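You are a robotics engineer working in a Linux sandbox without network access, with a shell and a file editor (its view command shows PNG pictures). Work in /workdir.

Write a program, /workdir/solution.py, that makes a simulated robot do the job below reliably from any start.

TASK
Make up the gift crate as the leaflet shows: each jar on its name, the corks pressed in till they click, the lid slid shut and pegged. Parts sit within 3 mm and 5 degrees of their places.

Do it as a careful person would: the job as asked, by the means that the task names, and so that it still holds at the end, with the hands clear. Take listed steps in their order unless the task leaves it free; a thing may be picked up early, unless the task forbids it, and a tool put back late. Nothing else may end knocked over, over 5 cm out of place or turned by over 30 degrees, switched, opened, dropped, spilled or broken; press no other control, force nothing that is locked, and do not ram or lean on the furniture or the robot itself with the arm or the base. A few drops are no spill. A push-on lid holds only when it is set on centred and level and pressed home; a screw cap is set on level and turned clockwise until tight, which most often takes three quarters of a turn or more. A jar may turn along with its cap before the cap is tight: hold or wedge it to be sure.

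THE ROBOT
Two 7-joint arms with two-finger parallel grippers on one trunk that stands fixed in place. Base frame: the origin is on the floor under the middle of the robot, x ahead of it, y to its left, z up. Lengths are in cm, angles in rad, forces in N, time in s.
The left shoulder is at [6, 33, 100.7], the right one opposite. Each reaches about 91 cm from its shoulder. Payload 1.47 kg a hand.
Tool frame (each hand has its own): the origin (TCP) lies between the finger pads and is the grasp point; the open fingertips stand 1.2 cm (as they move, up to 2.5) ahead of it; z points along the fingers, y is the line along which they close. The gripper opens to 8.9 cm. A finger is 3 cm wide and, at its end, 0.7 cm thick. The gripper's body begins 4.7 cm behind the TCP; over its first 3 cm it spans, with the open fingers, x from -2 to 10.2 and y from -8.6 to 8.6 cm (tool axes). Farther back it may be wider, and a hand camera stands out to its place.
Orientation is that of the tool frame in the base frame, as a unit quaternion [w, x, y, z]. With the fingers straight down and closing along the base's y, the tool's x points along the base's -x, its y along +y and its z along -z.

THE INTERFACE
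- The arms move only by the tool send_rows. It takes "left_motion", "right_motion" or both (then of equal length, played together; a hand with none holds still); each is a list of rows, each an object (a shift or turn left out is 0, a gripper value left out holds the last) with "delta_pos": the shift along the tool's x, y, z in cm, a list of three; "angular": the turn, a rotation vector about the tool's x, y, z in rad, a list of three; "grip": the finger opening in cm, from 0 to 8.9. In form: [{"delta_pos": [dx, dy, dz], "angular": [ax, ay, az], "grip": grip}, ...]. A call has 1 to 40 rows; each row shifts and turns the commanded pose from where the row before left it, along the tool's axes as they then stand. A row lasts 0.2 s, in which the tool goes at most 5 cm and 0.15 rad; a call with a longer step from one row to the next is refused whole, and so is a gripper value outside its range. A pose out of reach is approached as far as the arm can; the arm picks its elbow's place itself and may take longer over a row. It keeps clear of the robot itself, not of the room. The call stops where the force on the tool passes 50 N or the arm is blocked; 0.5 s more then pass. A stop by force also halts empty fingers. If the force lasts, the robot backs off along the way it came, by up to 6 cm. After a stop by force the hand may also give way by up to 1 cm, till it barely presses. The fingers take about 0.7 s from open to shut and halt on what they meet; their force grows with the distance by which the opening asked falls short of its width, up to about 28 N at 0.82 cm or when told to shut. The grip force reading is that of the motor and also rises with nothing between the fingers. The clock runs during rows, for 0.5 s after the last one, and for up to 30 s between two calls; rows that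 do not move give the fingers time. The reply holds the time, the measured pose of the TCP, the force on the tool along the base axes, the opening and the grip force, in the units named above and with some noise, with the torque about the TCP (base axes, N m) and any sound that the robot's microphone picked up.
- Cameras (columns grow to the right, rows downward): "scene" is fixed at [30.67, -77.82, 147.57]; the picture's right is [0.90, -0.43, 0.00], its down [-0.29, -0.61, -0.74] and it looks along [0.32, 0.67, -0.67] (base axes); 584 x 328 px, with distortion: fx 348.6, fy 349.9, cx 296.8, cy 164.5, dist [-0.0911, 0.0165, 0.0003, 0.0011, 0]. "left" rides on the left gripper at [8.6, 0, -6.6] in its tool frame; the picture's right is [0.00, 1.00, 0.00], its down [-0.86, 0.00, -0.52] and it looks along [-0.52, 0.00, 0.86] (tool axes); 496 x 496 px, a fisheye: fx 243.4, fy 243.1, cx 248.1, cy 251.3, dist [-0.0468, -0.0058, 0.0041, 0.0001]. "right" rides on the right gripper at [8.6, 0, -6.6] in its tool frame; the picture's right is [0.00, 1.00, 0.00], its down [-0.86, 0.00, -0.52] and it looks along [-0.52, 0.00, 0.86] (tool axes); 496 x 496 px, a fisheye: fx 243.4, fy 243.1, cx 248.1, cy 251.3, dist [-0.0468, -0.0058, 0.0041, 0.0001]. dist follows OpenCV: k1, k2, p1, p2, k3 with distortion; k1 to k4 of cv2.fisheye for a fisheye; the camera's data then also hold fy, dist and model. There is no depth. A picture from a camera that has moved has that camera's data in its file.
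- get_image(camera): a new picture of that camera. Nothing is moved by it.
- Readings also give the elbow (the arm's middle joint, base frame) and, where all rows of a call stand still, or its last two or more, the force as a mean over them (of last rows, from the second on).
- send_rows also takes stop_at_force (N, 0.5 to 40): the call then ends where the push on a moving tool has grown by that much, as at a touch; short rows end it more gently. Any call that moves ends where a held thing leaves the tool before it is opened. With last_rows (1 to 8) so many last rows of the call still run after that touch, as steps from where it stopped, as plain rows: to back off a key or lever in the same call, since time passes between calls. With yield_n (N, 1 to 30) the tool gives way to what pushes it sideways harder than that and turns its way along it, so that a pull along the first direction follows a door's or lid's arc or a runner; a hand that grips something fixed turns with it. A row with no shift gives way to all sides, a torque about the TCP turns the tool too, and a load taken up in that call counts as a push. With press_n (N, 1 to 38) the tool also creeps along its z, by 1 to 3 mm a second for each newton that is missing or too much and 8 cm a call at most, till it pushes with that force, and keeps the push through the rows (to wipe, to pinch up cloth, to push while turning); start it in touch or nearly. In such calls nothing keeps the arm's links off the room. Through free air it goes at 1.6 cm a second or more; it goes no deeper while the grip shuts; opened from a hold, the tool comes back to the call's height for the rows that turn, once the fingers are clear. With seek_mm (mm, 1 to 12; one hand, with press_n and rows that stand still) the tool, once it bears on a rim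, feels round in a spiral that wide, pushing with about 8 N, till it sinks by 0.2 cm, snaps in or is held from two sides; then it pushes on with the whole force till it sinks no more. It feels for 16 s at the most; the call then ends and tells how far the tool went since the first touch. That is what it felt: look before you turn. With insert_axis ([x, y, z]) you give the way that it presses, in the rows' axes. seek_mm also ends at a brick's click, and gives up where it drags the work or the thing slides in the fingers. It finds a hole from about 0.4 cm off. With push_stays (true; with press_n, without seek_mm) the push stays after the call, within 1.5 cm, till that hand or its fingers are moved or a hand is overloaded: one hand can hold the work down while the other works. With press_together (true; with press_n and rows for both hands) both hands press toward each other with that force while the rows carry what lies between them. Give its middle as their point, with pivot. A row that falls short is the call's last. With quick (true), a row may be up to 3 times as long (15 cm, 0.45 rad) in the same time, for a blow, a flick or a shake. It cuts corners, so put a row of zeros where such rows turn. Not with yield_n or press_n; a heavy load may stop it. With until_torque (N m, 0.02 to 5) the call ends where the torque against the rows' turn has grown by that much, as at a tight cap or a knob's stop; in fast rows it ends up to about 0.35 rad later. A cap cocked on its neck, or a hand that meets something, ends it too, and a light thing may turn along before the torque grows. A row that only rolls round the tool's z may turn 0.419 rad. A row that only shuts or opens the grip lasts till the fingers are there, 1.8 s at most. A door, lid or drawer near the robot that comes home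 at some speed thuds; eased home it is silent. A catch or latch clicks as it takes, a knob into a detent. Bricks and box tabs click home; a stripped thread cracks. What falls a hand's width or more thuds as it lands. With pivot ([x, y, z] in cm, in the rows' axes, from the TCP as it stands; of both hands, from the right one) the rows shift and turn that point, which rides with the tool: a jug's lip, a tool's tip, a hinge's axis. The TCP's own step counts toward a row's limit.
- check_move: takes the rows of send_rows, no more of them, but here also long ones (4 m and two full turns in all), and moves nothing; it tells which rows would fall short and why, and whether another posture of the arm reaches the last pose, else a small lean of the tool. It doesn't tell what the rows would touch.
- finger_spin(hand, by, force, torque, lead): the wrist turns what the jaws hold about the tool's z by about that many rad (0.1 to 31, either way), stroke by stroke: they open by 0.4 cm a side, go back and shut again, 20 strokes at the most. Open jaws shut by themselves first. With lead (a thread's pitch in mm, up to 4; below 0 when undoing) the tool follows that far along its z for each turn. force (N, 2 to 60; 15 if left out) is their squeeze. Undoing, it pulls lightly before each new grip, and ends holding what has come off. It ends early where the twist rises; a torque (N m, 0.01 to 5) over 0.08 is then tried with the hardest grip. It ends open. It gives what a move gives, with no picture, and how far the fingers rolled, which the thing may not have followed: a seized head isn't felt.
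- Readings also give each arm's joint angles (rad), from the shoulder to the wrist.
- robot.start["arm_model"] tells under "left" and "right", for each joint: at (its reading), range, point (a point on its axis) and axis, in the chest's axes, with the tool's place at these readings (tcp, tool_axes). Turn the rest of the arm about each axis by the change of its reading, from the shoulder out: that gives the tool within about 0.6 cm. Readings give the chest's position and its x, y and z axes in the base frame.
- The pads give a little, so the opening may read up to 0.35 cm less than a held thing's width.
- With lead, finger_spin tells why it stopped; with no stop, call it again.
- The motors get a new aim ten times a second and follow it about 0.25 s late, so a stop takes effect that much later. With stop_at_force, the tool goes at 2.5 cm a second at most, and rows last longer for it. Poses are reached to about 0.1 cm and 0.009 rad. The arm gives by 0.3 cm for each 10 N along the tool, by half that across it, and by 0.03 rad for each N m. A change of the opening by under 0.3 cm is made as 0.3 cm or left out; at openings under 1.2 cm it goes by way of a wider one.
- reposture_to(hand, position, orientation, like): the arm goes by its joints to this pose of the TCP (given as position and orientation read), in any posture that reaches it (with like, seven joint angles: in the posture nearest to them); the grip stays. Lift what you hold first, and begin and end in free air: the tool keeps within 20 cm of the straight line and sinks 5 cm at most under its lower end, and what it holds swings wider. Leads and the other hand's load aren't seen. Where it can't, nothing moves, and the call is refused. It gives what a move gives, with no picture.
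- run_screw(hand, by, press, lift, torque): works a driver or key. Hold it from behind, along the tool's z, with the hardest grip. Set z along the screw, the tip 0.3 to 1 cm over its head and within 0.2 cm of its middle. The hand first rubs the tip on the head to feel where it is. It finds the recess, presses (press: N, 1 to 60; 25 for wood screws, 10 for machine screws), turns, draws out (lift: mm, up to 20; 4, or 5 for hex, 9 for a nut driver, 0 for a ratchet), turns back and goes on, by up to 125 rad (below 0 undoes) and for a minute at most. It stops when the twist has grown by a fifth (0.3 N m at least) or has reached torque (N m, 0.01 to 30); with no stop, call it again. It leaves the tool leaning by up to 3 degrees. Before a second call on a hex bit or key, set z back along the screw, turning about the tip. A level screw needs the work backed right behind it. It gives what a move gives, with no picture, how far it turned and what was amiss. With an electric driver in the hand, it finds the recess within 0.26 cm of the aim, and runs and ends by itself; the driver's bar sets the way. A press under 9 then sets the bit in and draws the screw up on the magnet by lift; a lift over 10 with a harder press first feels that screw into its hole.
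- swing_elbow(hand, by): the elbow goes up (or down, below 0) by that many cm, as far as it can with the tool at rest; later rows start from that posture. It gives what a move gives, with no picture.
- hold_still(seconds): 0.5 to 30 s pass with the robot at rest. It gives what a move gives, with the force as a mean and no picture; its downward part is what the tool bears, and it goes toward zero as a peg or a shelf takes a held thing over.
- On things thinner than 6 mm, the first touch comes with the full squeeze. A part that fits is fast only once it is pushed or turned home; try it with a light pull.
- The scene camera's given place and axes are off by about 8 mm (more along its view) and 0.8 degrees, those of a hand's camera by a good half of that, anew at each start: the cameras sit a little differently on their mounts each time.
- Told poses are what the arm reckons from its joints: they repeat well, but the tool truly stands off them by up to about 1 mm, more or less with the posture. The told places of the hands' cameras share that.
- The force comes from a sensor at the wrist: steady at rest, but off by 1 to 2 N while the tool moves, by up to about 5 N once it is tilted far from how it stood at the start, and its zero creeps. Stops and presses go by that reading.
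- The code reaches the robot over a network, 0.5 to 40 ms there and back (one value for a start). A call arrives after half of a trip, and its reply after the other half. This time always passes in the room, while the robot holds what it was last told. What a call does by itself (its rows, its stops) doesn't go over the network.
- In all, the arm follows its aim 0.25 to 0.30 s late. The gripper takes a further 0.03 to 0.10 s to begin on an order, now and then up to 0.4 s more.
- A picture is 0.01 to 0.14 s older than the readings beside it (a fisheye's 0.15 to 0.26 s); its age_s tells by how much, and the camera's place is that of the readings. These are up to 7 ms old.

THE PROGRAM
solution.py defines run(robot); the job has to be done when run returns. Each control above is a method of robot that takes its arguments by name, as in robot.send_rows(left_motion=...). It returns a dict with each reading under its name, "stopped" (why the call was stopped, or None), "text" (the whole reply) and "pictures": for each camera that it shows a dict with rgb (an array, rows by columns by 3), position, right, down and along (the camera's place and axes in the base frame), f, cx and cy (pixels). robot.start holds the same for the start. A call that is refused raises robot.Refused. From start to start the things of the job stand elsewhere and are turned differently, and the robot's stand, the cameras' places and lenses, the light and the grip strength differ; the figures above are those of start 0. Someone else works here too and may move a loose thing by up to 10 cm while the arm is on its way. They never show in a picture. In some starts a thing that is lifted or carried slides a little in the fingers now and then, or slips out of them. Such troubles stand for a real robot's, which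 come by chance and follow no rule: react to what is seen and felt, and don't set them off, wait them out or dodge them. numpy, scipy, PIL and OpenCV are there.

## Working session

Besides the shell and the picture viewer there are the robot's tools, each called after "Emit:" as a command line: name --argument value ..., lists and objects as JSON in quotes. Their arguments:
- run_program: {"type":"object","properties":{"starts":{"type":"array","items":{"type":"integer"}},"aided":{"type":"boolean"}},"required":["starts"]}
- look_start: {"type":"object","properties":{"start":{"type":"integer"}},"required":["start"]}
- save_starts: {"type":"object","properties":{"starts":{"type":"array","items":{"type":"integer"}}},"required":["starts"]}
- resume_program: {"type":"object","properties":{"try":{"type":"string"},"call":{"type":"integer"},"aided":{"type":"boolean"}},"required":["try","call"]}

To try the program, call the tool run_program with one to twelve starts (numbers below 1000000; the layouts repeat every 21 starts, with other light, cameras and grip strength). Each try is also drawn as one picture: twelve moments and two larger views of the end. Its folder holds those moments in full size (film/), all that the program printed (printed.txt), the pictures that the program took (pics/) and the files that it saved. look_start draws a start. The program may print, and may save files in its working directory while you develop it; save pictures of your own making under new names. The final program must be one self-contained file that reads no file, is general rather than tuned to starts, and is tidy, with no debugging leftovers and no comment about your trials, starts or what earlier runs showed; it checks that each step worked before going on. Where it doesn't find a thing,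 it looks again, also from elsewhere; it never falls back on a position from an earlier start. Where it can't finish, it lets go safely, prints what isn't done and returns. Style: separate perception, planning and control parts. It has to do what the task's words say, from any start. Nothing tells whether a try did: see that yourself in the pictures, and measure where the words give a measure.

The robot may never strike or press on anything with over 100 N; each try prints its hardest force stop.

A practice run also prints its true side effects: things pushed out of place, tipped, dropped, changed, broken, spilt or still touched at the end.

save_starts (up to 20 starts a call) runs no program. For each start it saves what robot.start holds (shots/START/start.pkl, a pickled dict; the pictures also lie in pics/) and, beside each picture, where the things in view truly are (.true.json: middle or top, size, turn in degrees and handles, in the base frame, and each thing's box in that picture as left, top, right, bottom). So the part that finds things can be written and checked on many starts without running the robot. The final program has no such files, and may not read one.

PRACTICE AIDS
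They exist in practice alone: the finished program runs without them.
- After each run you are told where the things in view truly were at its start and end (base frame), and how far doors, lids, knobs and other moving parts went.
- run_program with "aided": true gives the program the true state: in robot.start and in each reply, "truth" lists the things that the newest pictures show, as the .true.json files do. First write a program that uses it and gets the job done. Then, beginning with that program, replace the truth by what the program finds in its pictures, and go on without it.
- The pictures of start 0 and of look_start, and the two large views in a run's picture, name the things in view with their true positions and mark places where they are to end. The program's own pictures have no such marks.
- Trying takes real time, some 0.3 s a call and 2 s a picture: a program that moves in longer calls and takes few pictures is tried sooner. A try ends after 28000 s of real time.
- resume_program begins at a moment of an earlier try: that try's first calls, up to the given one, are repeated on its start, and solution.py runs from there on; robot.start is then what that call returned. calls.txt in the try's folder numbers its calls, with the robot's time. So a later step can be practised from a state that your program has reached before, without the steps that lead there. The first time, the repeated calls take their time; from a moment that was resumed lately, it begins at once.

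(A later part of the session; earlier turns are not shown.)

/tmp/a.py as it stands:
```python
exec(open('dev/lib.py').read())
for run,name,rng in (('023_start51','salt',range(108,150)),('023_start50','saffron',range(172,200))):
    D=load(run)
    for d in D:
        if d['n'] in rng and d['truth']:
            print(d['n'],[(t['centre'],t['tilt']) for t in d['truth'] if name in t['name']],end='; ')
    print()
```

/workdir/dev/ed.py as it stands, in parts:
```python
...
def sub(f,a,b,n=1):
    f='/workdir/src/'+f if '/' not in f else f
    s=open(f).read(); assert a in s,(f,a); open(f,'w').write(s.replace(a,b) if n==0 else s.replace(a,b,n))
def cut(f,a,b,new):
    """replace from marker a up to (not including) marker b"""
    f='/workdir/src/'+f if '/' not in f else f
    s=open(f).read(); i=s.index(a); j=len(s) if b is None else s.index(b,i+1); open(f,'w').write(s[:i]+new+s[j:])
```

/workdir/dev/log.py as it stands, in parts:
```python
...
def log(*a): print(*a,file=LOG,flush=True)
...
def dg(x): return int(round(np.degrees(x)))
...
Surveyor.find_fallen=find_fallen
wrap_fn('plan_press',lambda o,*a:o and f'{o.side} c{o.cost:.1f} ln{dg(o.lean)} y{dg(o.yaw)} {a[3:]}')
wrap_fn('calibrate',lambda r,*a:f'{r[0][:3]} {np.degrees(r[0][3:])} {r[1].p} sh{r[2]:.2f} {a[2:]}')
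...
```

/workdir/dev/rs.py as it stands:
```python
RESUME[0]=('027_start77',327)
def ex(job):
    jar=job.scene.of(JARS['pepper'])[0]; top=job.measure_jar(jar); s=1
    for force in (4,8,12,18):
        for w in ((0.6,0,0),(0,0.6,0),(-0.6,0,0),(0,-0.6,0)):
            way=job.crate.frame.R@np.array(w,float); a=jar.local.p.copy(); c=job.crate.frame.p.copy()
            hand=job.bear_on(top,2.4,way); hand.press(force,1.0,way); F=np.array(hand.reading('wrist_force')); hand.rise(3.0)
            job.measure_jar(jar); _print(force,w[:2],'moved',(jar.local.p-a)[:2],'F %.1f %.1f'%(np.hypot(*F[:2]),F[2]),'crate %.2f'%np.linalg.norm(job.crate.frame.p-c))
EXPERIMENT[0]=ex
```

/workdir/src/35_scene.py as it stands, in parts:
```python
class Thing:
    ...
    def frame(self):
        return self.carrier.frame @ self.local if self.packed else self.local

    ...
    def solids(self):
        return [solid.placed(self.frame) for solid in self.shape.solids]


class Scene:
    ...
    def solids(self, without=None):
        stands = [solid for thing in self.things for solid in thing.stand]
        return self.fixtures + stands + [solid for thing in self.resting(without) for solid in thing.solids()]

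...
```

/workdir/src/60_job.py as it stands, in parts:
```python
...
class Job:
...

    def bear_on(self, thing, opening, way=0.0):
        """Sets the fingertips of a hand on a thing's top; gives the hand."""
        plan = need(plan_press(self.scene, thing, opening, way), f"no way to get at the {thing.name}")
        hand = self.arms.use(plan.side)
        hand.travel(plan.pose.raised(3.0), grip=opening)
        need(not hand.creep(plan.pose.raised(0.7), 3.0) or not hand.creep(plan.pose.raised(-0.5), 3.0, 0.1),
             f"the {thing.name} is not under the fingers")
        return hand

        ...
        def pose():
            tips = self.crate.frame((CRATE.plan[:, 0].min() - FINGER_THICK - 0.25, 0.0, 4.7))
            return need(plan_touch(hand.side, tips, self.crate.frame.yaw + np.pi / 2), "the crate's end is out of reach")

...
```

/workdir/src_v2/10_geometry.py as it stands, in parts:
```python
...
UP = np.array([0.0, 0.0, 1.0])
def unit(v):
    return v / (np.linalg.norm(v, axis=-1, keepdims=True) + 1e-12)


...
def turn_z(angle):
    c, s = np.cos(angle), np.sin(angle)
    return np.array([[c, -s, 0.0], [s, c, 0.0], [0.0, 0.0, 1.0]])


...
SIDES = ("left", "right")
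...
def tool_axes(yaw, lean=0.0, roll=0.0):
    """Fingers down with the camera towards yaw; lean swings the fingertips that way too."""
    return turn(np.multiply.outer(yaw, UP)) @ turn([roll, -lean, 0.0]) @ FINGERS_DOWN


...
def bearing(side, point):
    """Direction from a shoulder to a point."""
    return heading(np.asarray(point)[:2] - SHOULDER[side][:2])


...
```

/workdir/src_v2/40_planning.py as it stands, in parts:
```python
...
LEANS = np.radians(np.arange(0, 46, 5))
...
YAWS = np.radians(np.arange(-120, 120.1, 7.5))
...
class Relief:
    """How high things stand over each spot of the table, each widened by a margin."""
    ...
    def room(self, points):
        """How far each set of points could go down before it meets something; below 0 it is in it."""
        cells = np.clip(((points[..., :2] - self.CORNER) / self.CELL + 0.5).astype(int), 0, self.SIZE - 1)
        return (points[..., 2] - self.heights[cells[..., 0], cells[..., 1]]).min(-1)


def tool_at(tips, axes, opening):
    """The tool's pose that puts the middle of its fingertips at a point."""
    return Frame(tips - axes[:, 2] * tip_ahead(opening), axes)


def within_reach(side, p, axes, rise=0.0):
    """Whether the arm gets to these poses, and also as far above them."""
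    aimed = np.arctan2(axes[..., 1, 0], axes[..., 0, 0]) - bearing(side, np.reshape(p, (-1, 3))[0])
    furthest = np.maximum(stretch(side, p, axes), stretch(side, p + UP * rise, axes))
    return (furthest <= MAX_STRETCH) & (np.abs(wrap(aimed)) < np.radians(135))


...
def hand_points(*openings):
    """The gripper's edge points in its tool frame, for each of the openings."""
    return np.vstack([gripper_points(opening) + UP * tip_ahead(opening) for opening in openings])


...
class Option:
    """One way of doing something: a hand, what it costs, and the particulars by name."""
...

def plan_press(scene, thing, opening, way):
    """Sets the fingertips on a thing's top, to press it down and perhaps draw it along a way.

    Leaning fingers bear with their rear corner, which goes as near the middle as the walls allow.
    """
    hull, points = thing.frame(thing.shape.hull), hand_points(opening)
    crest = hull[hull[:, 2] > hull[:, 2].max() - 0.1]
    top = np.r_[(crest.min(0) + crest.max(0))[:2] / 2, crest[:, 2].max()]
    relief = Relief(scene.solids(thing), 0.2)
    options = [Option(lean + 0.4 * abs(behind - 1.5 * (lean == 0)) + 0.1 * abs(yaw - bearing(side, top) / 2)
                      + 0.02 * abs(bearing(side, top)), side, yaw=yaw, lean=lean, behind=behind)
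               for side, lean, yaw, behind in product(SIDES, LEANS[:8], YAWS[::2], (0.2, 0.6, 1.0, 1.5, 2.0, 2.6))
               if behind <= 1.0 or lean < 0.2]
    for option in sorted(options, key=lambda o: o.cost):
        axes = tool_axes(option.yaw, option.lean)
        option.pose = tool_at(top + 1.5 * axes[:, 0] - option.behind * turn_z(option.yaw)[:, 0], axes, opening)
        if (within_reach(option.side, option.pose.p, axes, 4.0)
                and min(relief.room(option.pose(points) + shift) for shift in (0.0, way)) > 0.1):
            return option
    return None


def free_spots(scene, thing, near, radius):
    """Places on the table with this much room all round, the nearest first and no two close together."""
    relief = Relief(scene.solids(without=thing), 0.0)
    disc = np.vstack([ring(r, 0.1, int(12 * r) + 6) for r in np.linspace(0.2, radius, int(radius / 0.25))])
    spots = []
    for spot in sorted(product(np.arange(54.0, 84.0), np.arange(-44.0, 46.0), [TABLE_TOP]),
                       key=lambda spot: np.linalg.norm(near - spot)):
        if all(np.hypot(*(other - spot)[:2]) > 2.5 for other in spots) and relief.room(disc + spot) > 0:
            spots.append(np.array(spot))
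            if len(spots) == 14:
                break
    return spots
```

```bash
cd /workdir; python3 - <<'P'
exec(open('dev/ed.py').read())
cut('40_planning.py','def plan_press(','def free_spots' if 'def free_spots' in open('src/40_planning.py').read() else None,'''def plan_press(scene, thing, opening, way):
    """Sets the fingertips on a thing's top, to press it down and perhaps draw it along a way.

    Leaning fingers bear with their rear corners, which go as near the middle as the walls allow.
    A thing that is drawn tips rather than slides unless they bear on its trailing side.
    """
    def cost(side, lean, yaw, behind):
        ahead, aside, _ = unit(way) @ turn_z(yaw)
        trailing = ahead * (behind - 3.0 * (lean == 0 and ahead < 0)) + abs(aside) * (opening / 2 + 0.5)
        return (lean + 0.4 * abs(behind - 1.5 * (lean == 0)) + 1.5 * max(0.0, 1.0 - trailing) * way.any()
                + 0.1 * abs(yaw - bearing(side, top) / 2) + 0.02 * abs(bearing(side, top)))

    hull, points = thing.frame(thing.shape.hull), hand_points(opening)
    crest = hull[hull[:, 2] > hull[:, 2].max() - 0.1]
    top = np.r_[(crest.min(0) + crest.max(0))[:2] / 2, crest[:, 2].max()]
    relief = Relief(scene.solids(thing), 0.2)
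    stances = [(lean, behind) for lean, behind in product(LEANS[:8], (-0.7, -0.3, 0.2, 0.6, 1.0, 1.5, 2.0, 2.6))
               if (behind <= 1.0 or lean < 0.2) and (behind > 0 or lean > 0)]
    options = [Option(cost(side, lean, yaw, behind), side, yaw=yaw, lean=lean, behind=behind)
               for side, yaw, (lean, behind) in product(SIDES, YAWS[::2], stances)]
    for option in sorted(options, key=lambda o: o.cost):
        axes = tool_axes(option.yaw, option.lean)
        option.pose = tool_at(top + 1.5 * axes[:, 0] - option.behind * turn_z(option.yaw)[:, 0], axes, opening)
        if (within_reach(option.side, option.pose.p, axes, 4.0)
                and min(relief.room(option.pose(points) + shift) for shift in (0.0, way)) > 0.1):
            return option
    return None


''')
sub('60_job.py','def bear_on(self, thing, opening, way=0.0):','def bear_on(self, thing, opening, way=0.0 * UP):')
sub('/workdir/dev/rs.py','for force in (4,8,12,18):','for force in (4,4,3):')
sub('/workdir/dev/log.py',"y{dg(o.yaw)} {a[3:]}","y{dg(o.yaw)} {a[3:]} b{o.behind}")
P
grep -n "^def " src/40_planning.py | tail -3; head -5 src/45_rescue.py; dev/b.sh log rs
```

```text
314:def plan_drag(scene):
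348:def plan_press(scene, thing, opening, way):
377:def free_spots(scene, thing, near, radius):


def pinch_poses(frame, point, closings, width, depths):
    """Tool poses that have a point of a thing between the pads, as stacks of places, axes and costs.
```

Emit:
resume_program --try "027_start77" --call 327 --aided true

```text
start 77: the program ran to its end; ended at 920 s after 97 calls; force stops 0; side effects: none; picture: runs/029_start77/film.png
truly, at the start (base frame, cm): gift crate middle [70.9, -4.4, 77.7], turned -95.0 degrees; long divider middle [55.6, -10.1, 76.2], turned -91.0 degrees; short divider middle [57.1, -27.2, 76.2], turned 4.0 degrees; short divider middle [57.4, -31.6, 76.2], turned 4.0 degrees; short divider middle [57.7, -36.0, 76.2], turned 4.0 degrees; pesto jar middle [83.4, 23.9, 76.6], turned -71.0 degrees; olive jar middle [76.1, 28.8, 76.6], turned -88.0 degrees; pepper jar middle [75.1, 21.4, 76.6], turned -79.0 degrees; honey jar middle [76.9, 13.9, 76.6], turned -92.0 degrees; salt jar middle [78.8, 35.4, 76.1], turned -65.0 degrees; chilli jar middle [67.8, 29.5, 76.1], turned -66.0 degrees; juniper jar middle [68.5, 21.5, 76.1], turned -98.0 degrees; saffron jar middle [67.6, 14.0, 76.1], turned -85.0 degrees; sliding lid middle [73.5, -38.9, 75.0], turned -85.0 degrees; lid peg middle [54.1, -45.7, 76.6], turned -90.0 degrees; lid peg middle [58.1, -45.7, 76.6], turned -90.0 degrees
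truly, at the end (base frame, cm): gift crate middle [71.6, -4.5, 77.7], turned -94.0 degrees; long divider middle [71.6, -4.1, 76.4], turned -94.0 degrees; short divider middle [71.2, -10.4, 76.4], turned -4.0 degrees; short divider middle [71.7, -4.1, 76.4], turned -4.0 degrees; short divider middle [72.1, 2.3, 76.4], turned -4.0 degrees; pesto jar middle [75.5, 5.2, 77.2], turned -75.0 degrees; olive jar middle [75.0, -1.1, 77.2], turned -99.0 degrees; pepper jar middle [75.7, -7.0, 77.2], turned -120.0 degrees; honey jar middle [76.9, 13.9, 76.6], turned -92.0 degrees; salt jar middle [78.8, 35.4, 76.1], turned -65.0 degrees; chilli jar middle [60.4, 33.9, 76.1], turned -60.0 degrees; juniper jar middle [68.5, 21.5, 76.1], turned -98.0 degrees; saffron jar middle [67.6, 14.0, 76.1], turned -85.0 degrees; sliding lid middle [73.5, -38.9, 75.0], turned -85.0 degrees; lid peg middle [54.1, -45.7, 76.6], turned -90.0 degrees; lid peg middle [58.1, -45.7, 76.6], turned -90.0 degrees
4 (0.6, 0) moved [ 0.2  -0.01] F 1.7 3.6 crate 0.04
4 (0, 0.6) moved [-0.09  0.55] F 1.9 3.8 crate 0.04
4 (-0.6, 0) moved [-0.37  0.09] F 1.9 3.7 crate 0.03
4 (0, -0.6) moved [-0.03  0.  ] F 1.9 4.5 crate 0.03
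4 (0.6, 0) moved [0.27 0.06] F 1.9 4.0 crate 0.01
4 (0, 0.6) moved [-0.08  0.29] F 2.7 4.7 crate 0.20
4 (-0.6, 0) moved [-0.32  0.01] F 1.6 4.1 crate 0.11
4 (0, -0.6) moved [ 0.01 -0.01] F 1.2 3.7 crate 0.00
3 (0.6, 0) moved [ 0.32 -0.02] F 1.8 2.8 crate 0.05
3 (0, 0.6) moved [-0.01  0.02] F 2.1 2.7 crate 0.35
3 (-0.6, 0) moved [-0.39 -0.01] F 1.3 2.6 crate 0.04
3 (0, -0.6) moved [-0.02 -0.04] F 0.9 2.9 crate 0.03
VERDICT jars 8 max 35.56 lid,pegs [34.6  4.3  1. ] [ 42.7 -14.6   2.6] [ 42.4 -10.6   2.6]
cpu 8 pics 13 calls 423
```

```bash
cd /workdir; grep plan_press runs/029_start77/log.txt | cut -c1-100
```

```text
   plan_press right c0.4 ln10 y0 (array([-0.05, -0.6 ,  0.  ]),) b0.6 0.1s
   plan_press right c0.6 ln10 y0 (array([ 0.6 , -0.05,  0.  ]),) b1.0 0.1s
   plan_press right c0.6 ln10 y0 (array([0.05, 0.6 , 0.  ]),) b1.0 0.1s
   plan_press left c2.1 ln35 y-45 (array([-0.6 ,  0.05,  0.  ]),) b1.0 0.1s
   plan_press right c0.6 ln10 y0 (array([-0.05, -0.6 ,  0.  ]),) b1.0 0.1s
   plan_press right c1.0 ln10 y0 (array([ 0.6 , -0.05,  0.  ]),) b2.0 0.1s
   plan_press right c0.8 ln10 y0 (array([0.05, 0.6 , 0.  ]),) b1.5 0.1s
   plan_press right c3.1 ln35 y0 (array([-0.6 ,  0.05,  0.  ]),) b0.6 0.1s
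   plan_press right c0.8 ln10 y0 (array([-0.05, -0.6 ,  0.  ]),) b1.5 0.1s
   plan_press right c1.0 ln10 y0 (array([ 0.6 , -0.05,  0.  ]),) b2.0 0.1s
   plan_press right c0.8 ln10 y0 (array([0.04, 0.6 , 0.  ]),) b1.5 0.1s
   plan_press right c3.1 ln35 y0 (array([-0.6 ,  0.04,  0.  ]),) b0.6 0.2s
```

```bash
cd /workdir; ls src dev; wc -l src/*.py; cat dev/b.sh
```

```text
dev:
b.sh
ba.py
base.py
cal0.pkl
cals.pkl
cam.py
cases.py
collect.py
collect2.py
common.py
cv.py
drags.py
drop.py
e1.py
e2.py
ed.py
force.py
jerr.py
jerr2.py
jerr3.py
jerr4.py
l.sh
lib.py
log.py
m1.py
m2.py
mkcases.py
mont.py
pv.py
rs.py
s.sh
s2.sh
show.py
skip.py
t.py
t_cal.py
t_crate.py
t_crate2.py
t_crate3.py
t_det.py
t_fall.py
t_ov.py
t_plan.py
t_seek.py
t_surv.py
topng.py

src:
00_head.py
10_geometry.py
20_kit.py
30_perception.py
33_fallen.py
35_scene.py
40_planning.py
45_rescue.py
50_control.py
55_survey.py
60_job.py
    15 src/00_head.py
   228 src/10_geometry.py
   278 src/20_kit.py
   362 src/30_perception.py
   192 src/33_fallen.py
   132 src/35_scene.py
   388 src/40_planning.py
   118 src/45_rescue.py
   197 src/50_control.py
   137 src/55_survey.py
   428 src/60_job.py
  2475 total
#!/bin/bash
cd /workdir; cat src/*.py $(for a in "$@"; do echo dev/$a.py; done) > solution.py; python3 -m py_compile solution.py
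```

```bash
cd /workdir; cat src/60_job.py
```

```text
# ======================================================================================
# The job
# ======================================================================================

SET_DOWN_OFFSETS = list(product(np.arange(-0.75, 0.8, 0.25), repeat=2))
CORK_OFFSETS = list(product((-0.15, 0.0, 0.15), repeat=2))
JAR_DEPTHS, CORK_DEPTHS, PEG_DEPTHS = (1.4, 1.1, 0.9, 0.7), (1.0, 0.8, 0.6), (1.2, 1.0, 0.7)
JAR_TOLERANCE = 0.12
TRIES = 6


class Job:
    def __init__(self, robot):
        self.scene = Scene()
        self.crate = self.scene.crate = self.scene.add("crate", CRATE, Frame.upright(70.0, 0.0, TABLE_TOP, -np.pi / 2))
        self.arms = Arms(robot, self.scene)
        self.eyes = Surveyor(self.arms, self.scene)
        self.base = self.crate    # what things are being put into: the crate, and at the end its lid
        self.origin = None        # where the thing in hand was taken from

    # ---- taking and leaving ----

    def take(self, thing, plan):
        """Takes a thing as planned, after a last look from just above it; gives the hand."""
        def clear(by):
            return (thing.frame @ plan.grip).shifted(way * (depth + by))

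        hand, pose = self.arms.use(plan.side), thing.frame @ plan.grip
        way = way_out(pose.R)
        depth = np.clip(((thing.frame(thing.shape.hull) - pose(tip_ahead(plan.width) * UP)) @ way).max(), 1.2, 3.0)
        thing.tried_grips.append(pose)
        hand.travel(clear(2.5), plan.opening)
        try:
            need(self.scene.review(hand.look(), thing), f"the {thing.name} or a neighbour has moved")
            hand.move(clear(1.0), pace=1.0)
            pose, thing.lost = thing.frame @ plan.grip, True
            need(hand.creep(pose, 6.0) or np.linalg.norm(hand.pose.p - pose.p) < 0.2,
                 f"the fingers met something on their way to the {thing.name}")
            need(hand.close_on(plan), f"the fingers did not close on the {thing.name}")
        except Mishap:
            hand.move(clear(2.5), pace=1.0)
            raise
        thing.tried_grips = []
        hand.hold, hand.held_width = plan.grip.inverse(), hand.opening
        hand.hold.p[::2] -= pose.local(hand.pose.p)[::2]
        self.scene.held, self.origin = thing, thing.frame
        hand.rise(2.0 * (thing is not self.crate), 0.8)
        return hand

    def leave(self, hand, slack=RELEASE_SLACK, carrier=None, rise=3.0):
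        thing, hand.hold, self.scene.held = self.scene.held, None, None
        thing.set(thing.frame, carrier)
        hand.grip(hand.opening + slack)
        hand.rise(rise)

    def set_down(self, hand, frame):
        """Stands what the hand holds on the table or in its stand."""
        thing = self.scene.held
        hand.travel(frame.raised(3.0) @ hand.hold.inverse())
        if thing.shape.stand and frame.tilt < 0.01:
            self.eyes.check_hold(hand)
        pose = frame @ hand.hold.inverse()
        hand.move(pose.raised(3.0), pace=1.0)
        if hand.creep(pose.raised(0.4), 3.0):
            hand.creep(pose.raised(-0.4), 3.0, 0.1)
        self.leave(hand, GRASP_SLACK)
        thing.set(frame)

    def lay_out(self, hand, frame):
        """Lets go of a thing on the open table, where it may settle otherwise than it was held."""
        thing = self.scene.held
        self.set_down(hand, frame)
        thing.lost = True

    def put_back(self, hand):
        pose = self.origin @ hand.hold.inverse()
        if within_reach(hand.side, pose.p, pose.R, 3.0):
            return self.set_down(hand, self.origin)
        hold = Option(0.0, hand.side, grip=hand.hold.inverse(), width=hand.opening, opening=hand.opening + GRASP_SLACK)
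        self.lay_out(hand, need(plan_layout(self.scene, self.scene.held, hold), "the table is crowded"))

    def hand_over(self, giver, pinch, plan):
        """Passes what one hand holds out to the other; gives the other."""
        thing, taker = self.scene.held, self.arms.other(giver)
        pose = thing.frame @ plan.grip
        taker.travel(pose.shifted(-7.0 * pose.R[:, 2]), plan.opening)
        if not (taker.creep(pose, 4.0, 0.4) and taker.close_on(plan)):
            taker.back_off(7.0)
            raise Mishap(f"the {thing.name} could not be passed over")
        giver.hold = None
        giver.grip(pinch.opening)
        giver.back_off(7.0)
        taker.hold, taker.held_width = plan.grip.inverse(), taker.opening
        self.origin = thing.home if thing.stand else plan.journey[-1]
        giver.park()
        return taker

    def retrieve(self, thing, options):
        """Gets a thing, however it lies, into a hand by one of the options; gives the hand and the option.

        Failing that it only gets the thing out into the open, and gives nothing.
        """
        plan = plan_taking(self.scene, thing, options)
        if plan:
            return self.take(thing, plan), plan
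        pinches = plan_pinches(self.scene, thing)
        handover = plan_handover(thing.shape, pinches, options)
        if handover:
            pinch, plan, meeting = handover
            giver = self.take(thing, pinch)
            giver.travel(meeting @ pinch.grip)
            return self.hand_over(giver, pinch, plan), plan
        for pinch in pinches[:20]:
            frame = plan_layout(self.scene, thing, pinch)
            if frame:
                self.lay_out(self.take(thing, pinch), frame)
                return None, None
        way = plan_shove(self.scene, thing)
        need(way is not None, f"no way to get at the {thing.name}")
        self.shove(thing, way, 0.0)
        thing.lost = True
        return None, None

    def aim(self, hand, place):
        """The tool's pose that has what it holds at a place in the crate."""
        return self.base.frame @ place @ hand.hold.inverse()

    def hover(self, hand, place, check_hold=True):
        """Brings what the hand holds over a place in the crate, following the crate if it has moved."""
        for _ in range(3):
            hand.travel(self.aim(hand, place))
            if self.scene.track(hand.look(), self.base):
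                if check_hold:
                    self.eyes.check_hold(hand)
                return hand.move(self.aim(hand, place), pace=1.0)
            self.eyes.locate(self.crate, hand)
            self.arms.use(hand.side)
        raise Mishap("the crate can't be made out")

    def lower(self, hand, place, force):
        """Lowers what the hand holds onto a place till it bears; gives how far above the place it stays."""
        if hand.creep(self.aim(hand, place.raised(0.5)), force, 0.3):
            hand.creep(self.aim(hand, place.raised(-0.3)), force, 0.1)
        return self.above(hand, place)

    def above(self, hand, place):
        return hand.pose.p[2] - self.aim(hand, place).p[2]

    # ---- round things ----

    def fetch(self, thing, foot, depths, offsets=((0.0, 0.0),), max_drop=0.0):
        """Takes a round thing that is to go to a foot in the crate; gives the hand and where to let go.

        One that has fallen over, or that no hand can bring there at once, is first stood on the table.
        """
        scene = self.scene
        for _ in range(5):
            self.eyes.locate(thing)
            target = Berth(scene, thing, self.base.frame @ Frame(foot), thing.shape.width + RELEASE_SLACK, (0.25, 0.12),
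                           offsets, max_drop)
            if thing.upright:
                thing.set(Frame(thing.frame.p))
                plan, halfway = plan_move(scene, thing, target, depths)
                hand, plan = (self.take(thing, plan), plan) if plan else self.retrieve(thing, [])
            else:
                halfway = thing.shape is not PEG
                if halfway:
                    spots = need(free_spots(scene, thing, MIDDLE + (3.0, 8.0, 0.0), 3.6), "the table is crowded")
                    target = source_berth(scene, thing, Frame(spots[0]))
                hand, plan = self.retrieve(thing, round_options(target, depths))
            if hand and not halfway:
                return hand, self.base.frame.inverse() @ plan.journey[-1]
            if hand:
                self.set_down(hand, plan.journey[-1])
        raise Mishap(f"the {thing.name} could not be brought over")

    def shove(self, thing, way, opening):
        """Draws a thing along a way with the fingertips on its top."""
        hand = self.bear_on(thing, opening, way)
        hand.press(4.0, 1.0, way)
        hand.rise(3.0)

    def bear_on(self, thing, opening, way=0.0 * UP):
        """Sets the fingertips of a hand on a thing's top; gives the hand."""
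        plan = need(plan_press(self.scene, thing, opening, way), f"no way to get at the {thing.name}")
        hand = self.arms.use(plan.side)
        hand.travel(plan.pose.raised(3.0), grip=opening)
        need(not hand.creep(plan.pose.raised(0.7), 3.0) or not hand.creep(plan.pose.raised(-0.5), 3.0, 0.1),
             f"the {thing.name} is not under the fingers")
        return hand

    def measure_jar(self, jar):
        """Sees where a jar stands in the crate; gives the thing that makes its top."""
        scene = self.scene
        cork = scene.cork_on(jar)
        for back, yaw in ((6.0, None), (8.0, 0.6), (8.0, -0.6)):
            hand = self.arms.nearer(self.crate.frame.p * (1, 0, 0) + (0, 4 - jar.local.p[0], 0))
            view = hand.look_at(jar.frame.p, 20.0, yaw, back)
            if not scene.track(view, self.crate):
                self.eyes.locate(self.crate)
            elif scene.track(view, cork or jar, 1.1):
                jar.local = Frame((*(cork or jar).local.p[:2], FLOOR))
                return cork or jar
        raise Mishap(f"the {jar.name} is not seen in its cell")

    # ---- the steps ----

    def wake(self):
        for hand in self.arms.hands.values():
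            hand.reposture(PARKED[hand.side])

    def bring_crate_near(self):
        self.eyes.locate(self.crate)
        plan = plan_drag(self.scene)
        if plan:
            hand = self.take(self.crate, plan)
            hand.creep(plan.journey[-1] @ hand.hold.inverse(), 15.0, 0.5, 0.02)
            self.leave(hand, 1.2)
            self.crate.set(Frame.upright(*self.crate.frame.p[:2], TABLE_TOP, self.crate.frame.yaw))
            self.eyes.locate(self.crate, hand)

    def fit_divider(self, shape, seat):
        divider = min(self.scene.loose(shape), key=lambda thing: thing.upright and not thing.lost)
        self.eyes.locate(divider)
        hand, plan = self.retrieve(divider, divider_options(self.scene, divider, seat))
        need(hand, f"the {divider.name} had to be got into the open")
        above, askew, square, down = (self.crate.frame.inverse() @ frame for frame in plan.journey)
        for _ in range(3):
            self.hover(hand, above)
            if hand.creep(self.aim(hand, askew), 3.0, 0.4) and hand.creep(self.aim(hand, square), 10.0):
                self.scene.track(hand.look(), self.crate)
                hand.move(self.aim(hand, square), pace=1.0)
                if self.lower(hand, down, 6.0) < 0.3:
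                    self.leave(hand, 1.3, self.crate)
                    divider.local = down
                    return
            hand.rise(-self.above(hand, above), 0.5)
        raise Mishap(f"the {divider.name} did not go down its guides")

    def pack_jar(self, name):
        jar = self.scene.of(JARS[name])[0]
        if jar.lost:
            self.eyes.locate(jar)
        if jar.upright and np.linalg.norm(jar.frame.p - self.crate.frame(CELLS[name])) < 1.6:
            return jar.set(jar.frame, self.crate)
        hand, place = self.fetch(jar, CELLS[name], JAR_DEPTHS, SET_DOWN_OFFSETS, 0.45)
        for failed in (False, True, True):
            self.hover(hand, place.raised(RIM + 0.9 - FLOOR), failed)
            if hand.creep(self.aim(hand, place.raised(1.2)), 5.0, 0.5):
                hand.move(self.aim(hand, place.raised(1.0)), pace=1.0)
                hand.creep(self.aim(hand, place.raised(-0.1 if place.p[2] < FLOOR + 0.1 else 0.0)), 3.0, 0.12)
                self.leave(hand, carrier=self.crate, rise=4.0)
                jar.local = Frame((*place.p[:2], FLOOR))
                return
        raise Mishap(f"the {jar.name} caught on its way in")

    def centre_jar(self, name):
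        """The fingers leave no room to set a jar down in the middle of every cell, so it is drawn there by its top."""
        jar = self.scene.of(JARS[name])[0]
        drag = way = np.zeros(3)
        for count in range(5):
            top = self.measure_jar(jar)
            lag, way = drag - way, self.crate.frame(CELLS[name]) - jar.frame.p
            if np.linalg.norm(way) < JAR_TOLERANCE * (1 + 0.2 * count):
                return
            drag = way + (np.clip(lag + 0.7 * way, -0.3, 0.3) if count else 0.1 * unit(way))
            self.shove(top, drag, 2.4)
        raise Mishap(f"the {jar.name} stays off its name")

    def set_cork(self, name):
        cork, jar = self.scene.loose(CORK)[0], self.scene.of(JARS[name])[0]
        seat = jar.local.p + UP * (OPEN_HEIGHT - CORK_PLUG + 0.15)
        hand, place = self.fetch(cork, seat, CORK_DEPTHS, CORK_OFFSETS)
        for failed in (False, True, True):
            self.hover(hand, place.raised(4.2), failed)
            hand.creep(self.aim(hand, place.raised(1.2)), 5.0, 0.5)
            if self.lower(hand, place, 6.0) < 0.35:
                self.leave(hand, carrier=self.crate)
                cork.local = Frame(seat)
                return
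        raise Mishap(f"the cork does not enter the {jar.name}")

    def press_cork(self, name):
        jar = self.scene.of(JARS[name])[0]
        cork = self.measure_jar(jar)
        hand = self.bear_on(cork, 0.0)
        heard = hand.clicks
        for force in (20.0, 30.0, 37.0):
            hand.press(force)
            if hand.clicks > heard:
                break
        hand.rise(3.0)
        need(hand.clicks > heard, f"the cork of the {jar.name} did not click")
        cork.local = jar.local.raised(OPEN_HEIGHT - CORK_PLUG)

    def brace(self, hand):
        """Stands shut fingers just behind the crate's high end, so that it can't slide away from the lid."""
        def pose():
            tips = self.crate.frame((CRATE.plan[:, 0].min() - FINGER_THICK - 0.25, 0.0, 4.7))
            return need(plan_touch(hand.side, tips, self.crate.frame.yaw + np.pi / 2), "the crate's end is out of reach")

        need(self.scene.track(hand.look_at(self.crate.frame.p, 24.0), self.crate), "the crate has moved")
        hand.travel(pose().raised(5.0), grip=0.0)
        need(hand.creep(pose(), 4.0, 0.5), "the fingers met something behind the crate")

    def start_lid(self):
        """Lays the lid's leading edge on the crate's low end and feeds it into the grooves till they carry it."""
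        def along(out, up):
            return self.aim(hand, LID_SHUT.shifted((out, 0.0, up)))

        lid = self.scene.of(LID)[0]
        self.eyes.locate(self.crate)
        self.eyes.locate(lid)
        hand = self.take(lid, need(plan_lid(self.scene, lid), "no way to bring the lid to the crate"))
        for sink in (0.05, 0.3, -0.15):
            hand.travel(along(LID_TRAVEL + 2.0, 0.7))
            self.eyes.check_hold(hand)
            self.brace(self.arms.other(hand))
            hand.move(along(LID_TRAVEL + 2.0, 0.7), pace=1.0)
            if hand.creep(along(LID_TRAVEL - 1.3, 0.7), 3.0, 0.2):
                hand.creep(along(LID_TRAVEL - 1.3, -sink), 4.0, 0.1)
                if hand.creep(along(LID_TRAVEL - 4.0, -sink), 4.0, 0.15) and hand.creep(along(LID_TRAVEL - 9.0, 0.0), 5.0):
                    self.leave(hand, 1.2, self.crate)
                    lid.local = LID_SHUT.shifted((LID_TRAVEL - 9.0, 0.0, 0.0))
                    return
            hand.creep(along(LID_TRAVEL + 2.0, 0.0), 10.0)
        raise Mishap("the lid does not enter its grooves")

    def shut_lid(self):
        """Pushes the lid home with one finger; ungripped, it follows its grooves without wedging."""
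        lid = self.scene.of(LID)[0]
        for _ in range(3):
            self.eyes.locate(self.crate, self.arms.hands["right"])
            view = self.arms.hands["right"].look_at(lid.frame((2.0, 0, 0)), 20.0)
            self.scene.track(view, self.crate)
            need(self.scene.track(view, lid), "the lid is not in its grooves")
            out = lid.local.p[0] - LID_SHUT.p[0]
            if out < 0.15:
                self.base = lid
                return
            plan = need(plan_lid(self.scene, lid), "no way to get at the lid")
            hand = self.arms.hands[plan.side]
            self.brace(self.arms.other(hand))
            start, end = (self.crate.frame @ LID_SHUT.shifted((x, 0.0, 0.2)) @ plan.grip for x in (out, -1.6))
            hand.travel(start.raised(3.0), grip=plan.opening)
            need(hand.creep(start), "the fingers met something on their way to the lid")
            for _ in range(4):
                hand.creep(end, 7.0, 0.5)
                left = (hand.pose.p - end.p) @ self.crate.frame.R[:, 0]
                hand.move(end.shifted((left + 0.6) * self.crate.frame.R[:, 0]), pace=0.5)
                if left < 1.0:
                    break
            lid.local = LID_SHUT.shifted((max(0.0, left - 0.7), 0.0, 0.0))
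            hand.rise(3.0)
            self.arms.use(hand.side)
        raise Mishap("the lid does not shut")

    def insert_peg(self, hand, place):
        for _ in range(3):
            self.hover(hand, place.raised(PEG_SHANK + 1.2))
            if self.lower(hand, place, 4.0) > PEG_SHANK - 0.6:
                hand.press(10.0, seek_mm=5.0)
            if 0.3 < self.above(hand, place) < PEG_SHANK - 0.6:
                hand.press(10.0, 1.0 + 1.5 * self.above(hand, place))
            if self.above(hand, place) < 0.9:
                return self.leave(hand, 0.8)
            hand.rise(PEG_SHANK + 1.2 - self.above(hand, place), 0.5)
        raise Mishap("the peg does not go into its hole")

    def set_peg(self, hole):
        peg, foot = self.scene.loose(PEG)[0], np.array([BAR_X, hole[1], BAR_TOP - PEG_SHANK])
        self.insert_peg(*self.fetch(peg, foot, PEG_DEPTHS))
        peg.set(Frame(self.base.frame(foot)))
        hand = self.bear_on(peg, 0.0)
        hand.press(10.0, 1.0)
        proud = hand.pose(hand.points())[:, 2].min() - peg.frame.p[2] - PEG_HEIGHT
        hand.rise(3.0)
        need(proud < 0.25, "the peg is not home")
        peg.set(peg.frame, self.crate)

    def steps(self):
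        """The leaflet's steps in order, as (what it is, method, arguments)."""
        steps = [("getting ready", self.wake)]
        steps += [(f"calibrating the {side} camera", self.eyes.calibrate, side) for side in SIDES[::-1]]
        steps += [("finding the parts", self.eyes.survey), ("bringing the crate within reach", self.bring_crate_near),
                  ("the long divider", self.fit_divider, LONG_DIVIDER, Frame((0, 0, FLOOR)))]
        steps += [(f"short divider {k + 2}", self.fit_divider, SHORT_DIVIDER, Frame.upright(k * PITCH, 0, FLOOR, np.pi / 2))
                  for k in (-1, 0, 1)]
        steps += [("bringing the crate within reach", self.bring_crate_near)]
        for name in CELLS:
            steps += [(f"the {name} jar", step, name) for step in (self.pack_jar, self.centre_jar)]
        for name in FRONT_ROW:
            steps += [(f"the {name} jar's cork", step, name) for step in (self.set_cork, self.press_cork)]
        steps += [("the last check of the jars", self.centre_jar, name) for name in CELLS]
        steps += [("the lid", self.start_lid), ("the lid", self.shut_lid)]
        return steps + [(f"peg {k + 1}", self.set_peg, hole) for k, hole in enumerate(HOLES)]

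    def let_go(self):
        """Puts back what is in a hand, and takes both hands out of the way."""
        for hand in sorted(self.arms.hands.values(), key=lambda hand: hand.hold is not None):
            if hand.hold:
                self.put_back(hand)
            hand.park()

    def attempt(self, what, step, *arguments):
        """Tries a step several times; tells whether it worked."""
        for count in range(TRIES + 1):
            try:
                if count:
                    self.let_go()
                if count < TRIES:
                    step(*arguments)
                    return True
            except Mishap as mishap:
                print(f"Trouble with {what}: {mishap}.")
        return False

    def run(self):
        steps = self.steps()
        while steps and self.attempt(*steps[0]):
            steps.pop(0)
        self.attempt("clearing the hands", self.let_go)
        undone = ", ".join(dict.fromkeys(what for what, *_ in steps))
        print(f"Not done: {undone}." if steps else "The crate is made up.")


def run(robot):
    Job(robot).run()
```

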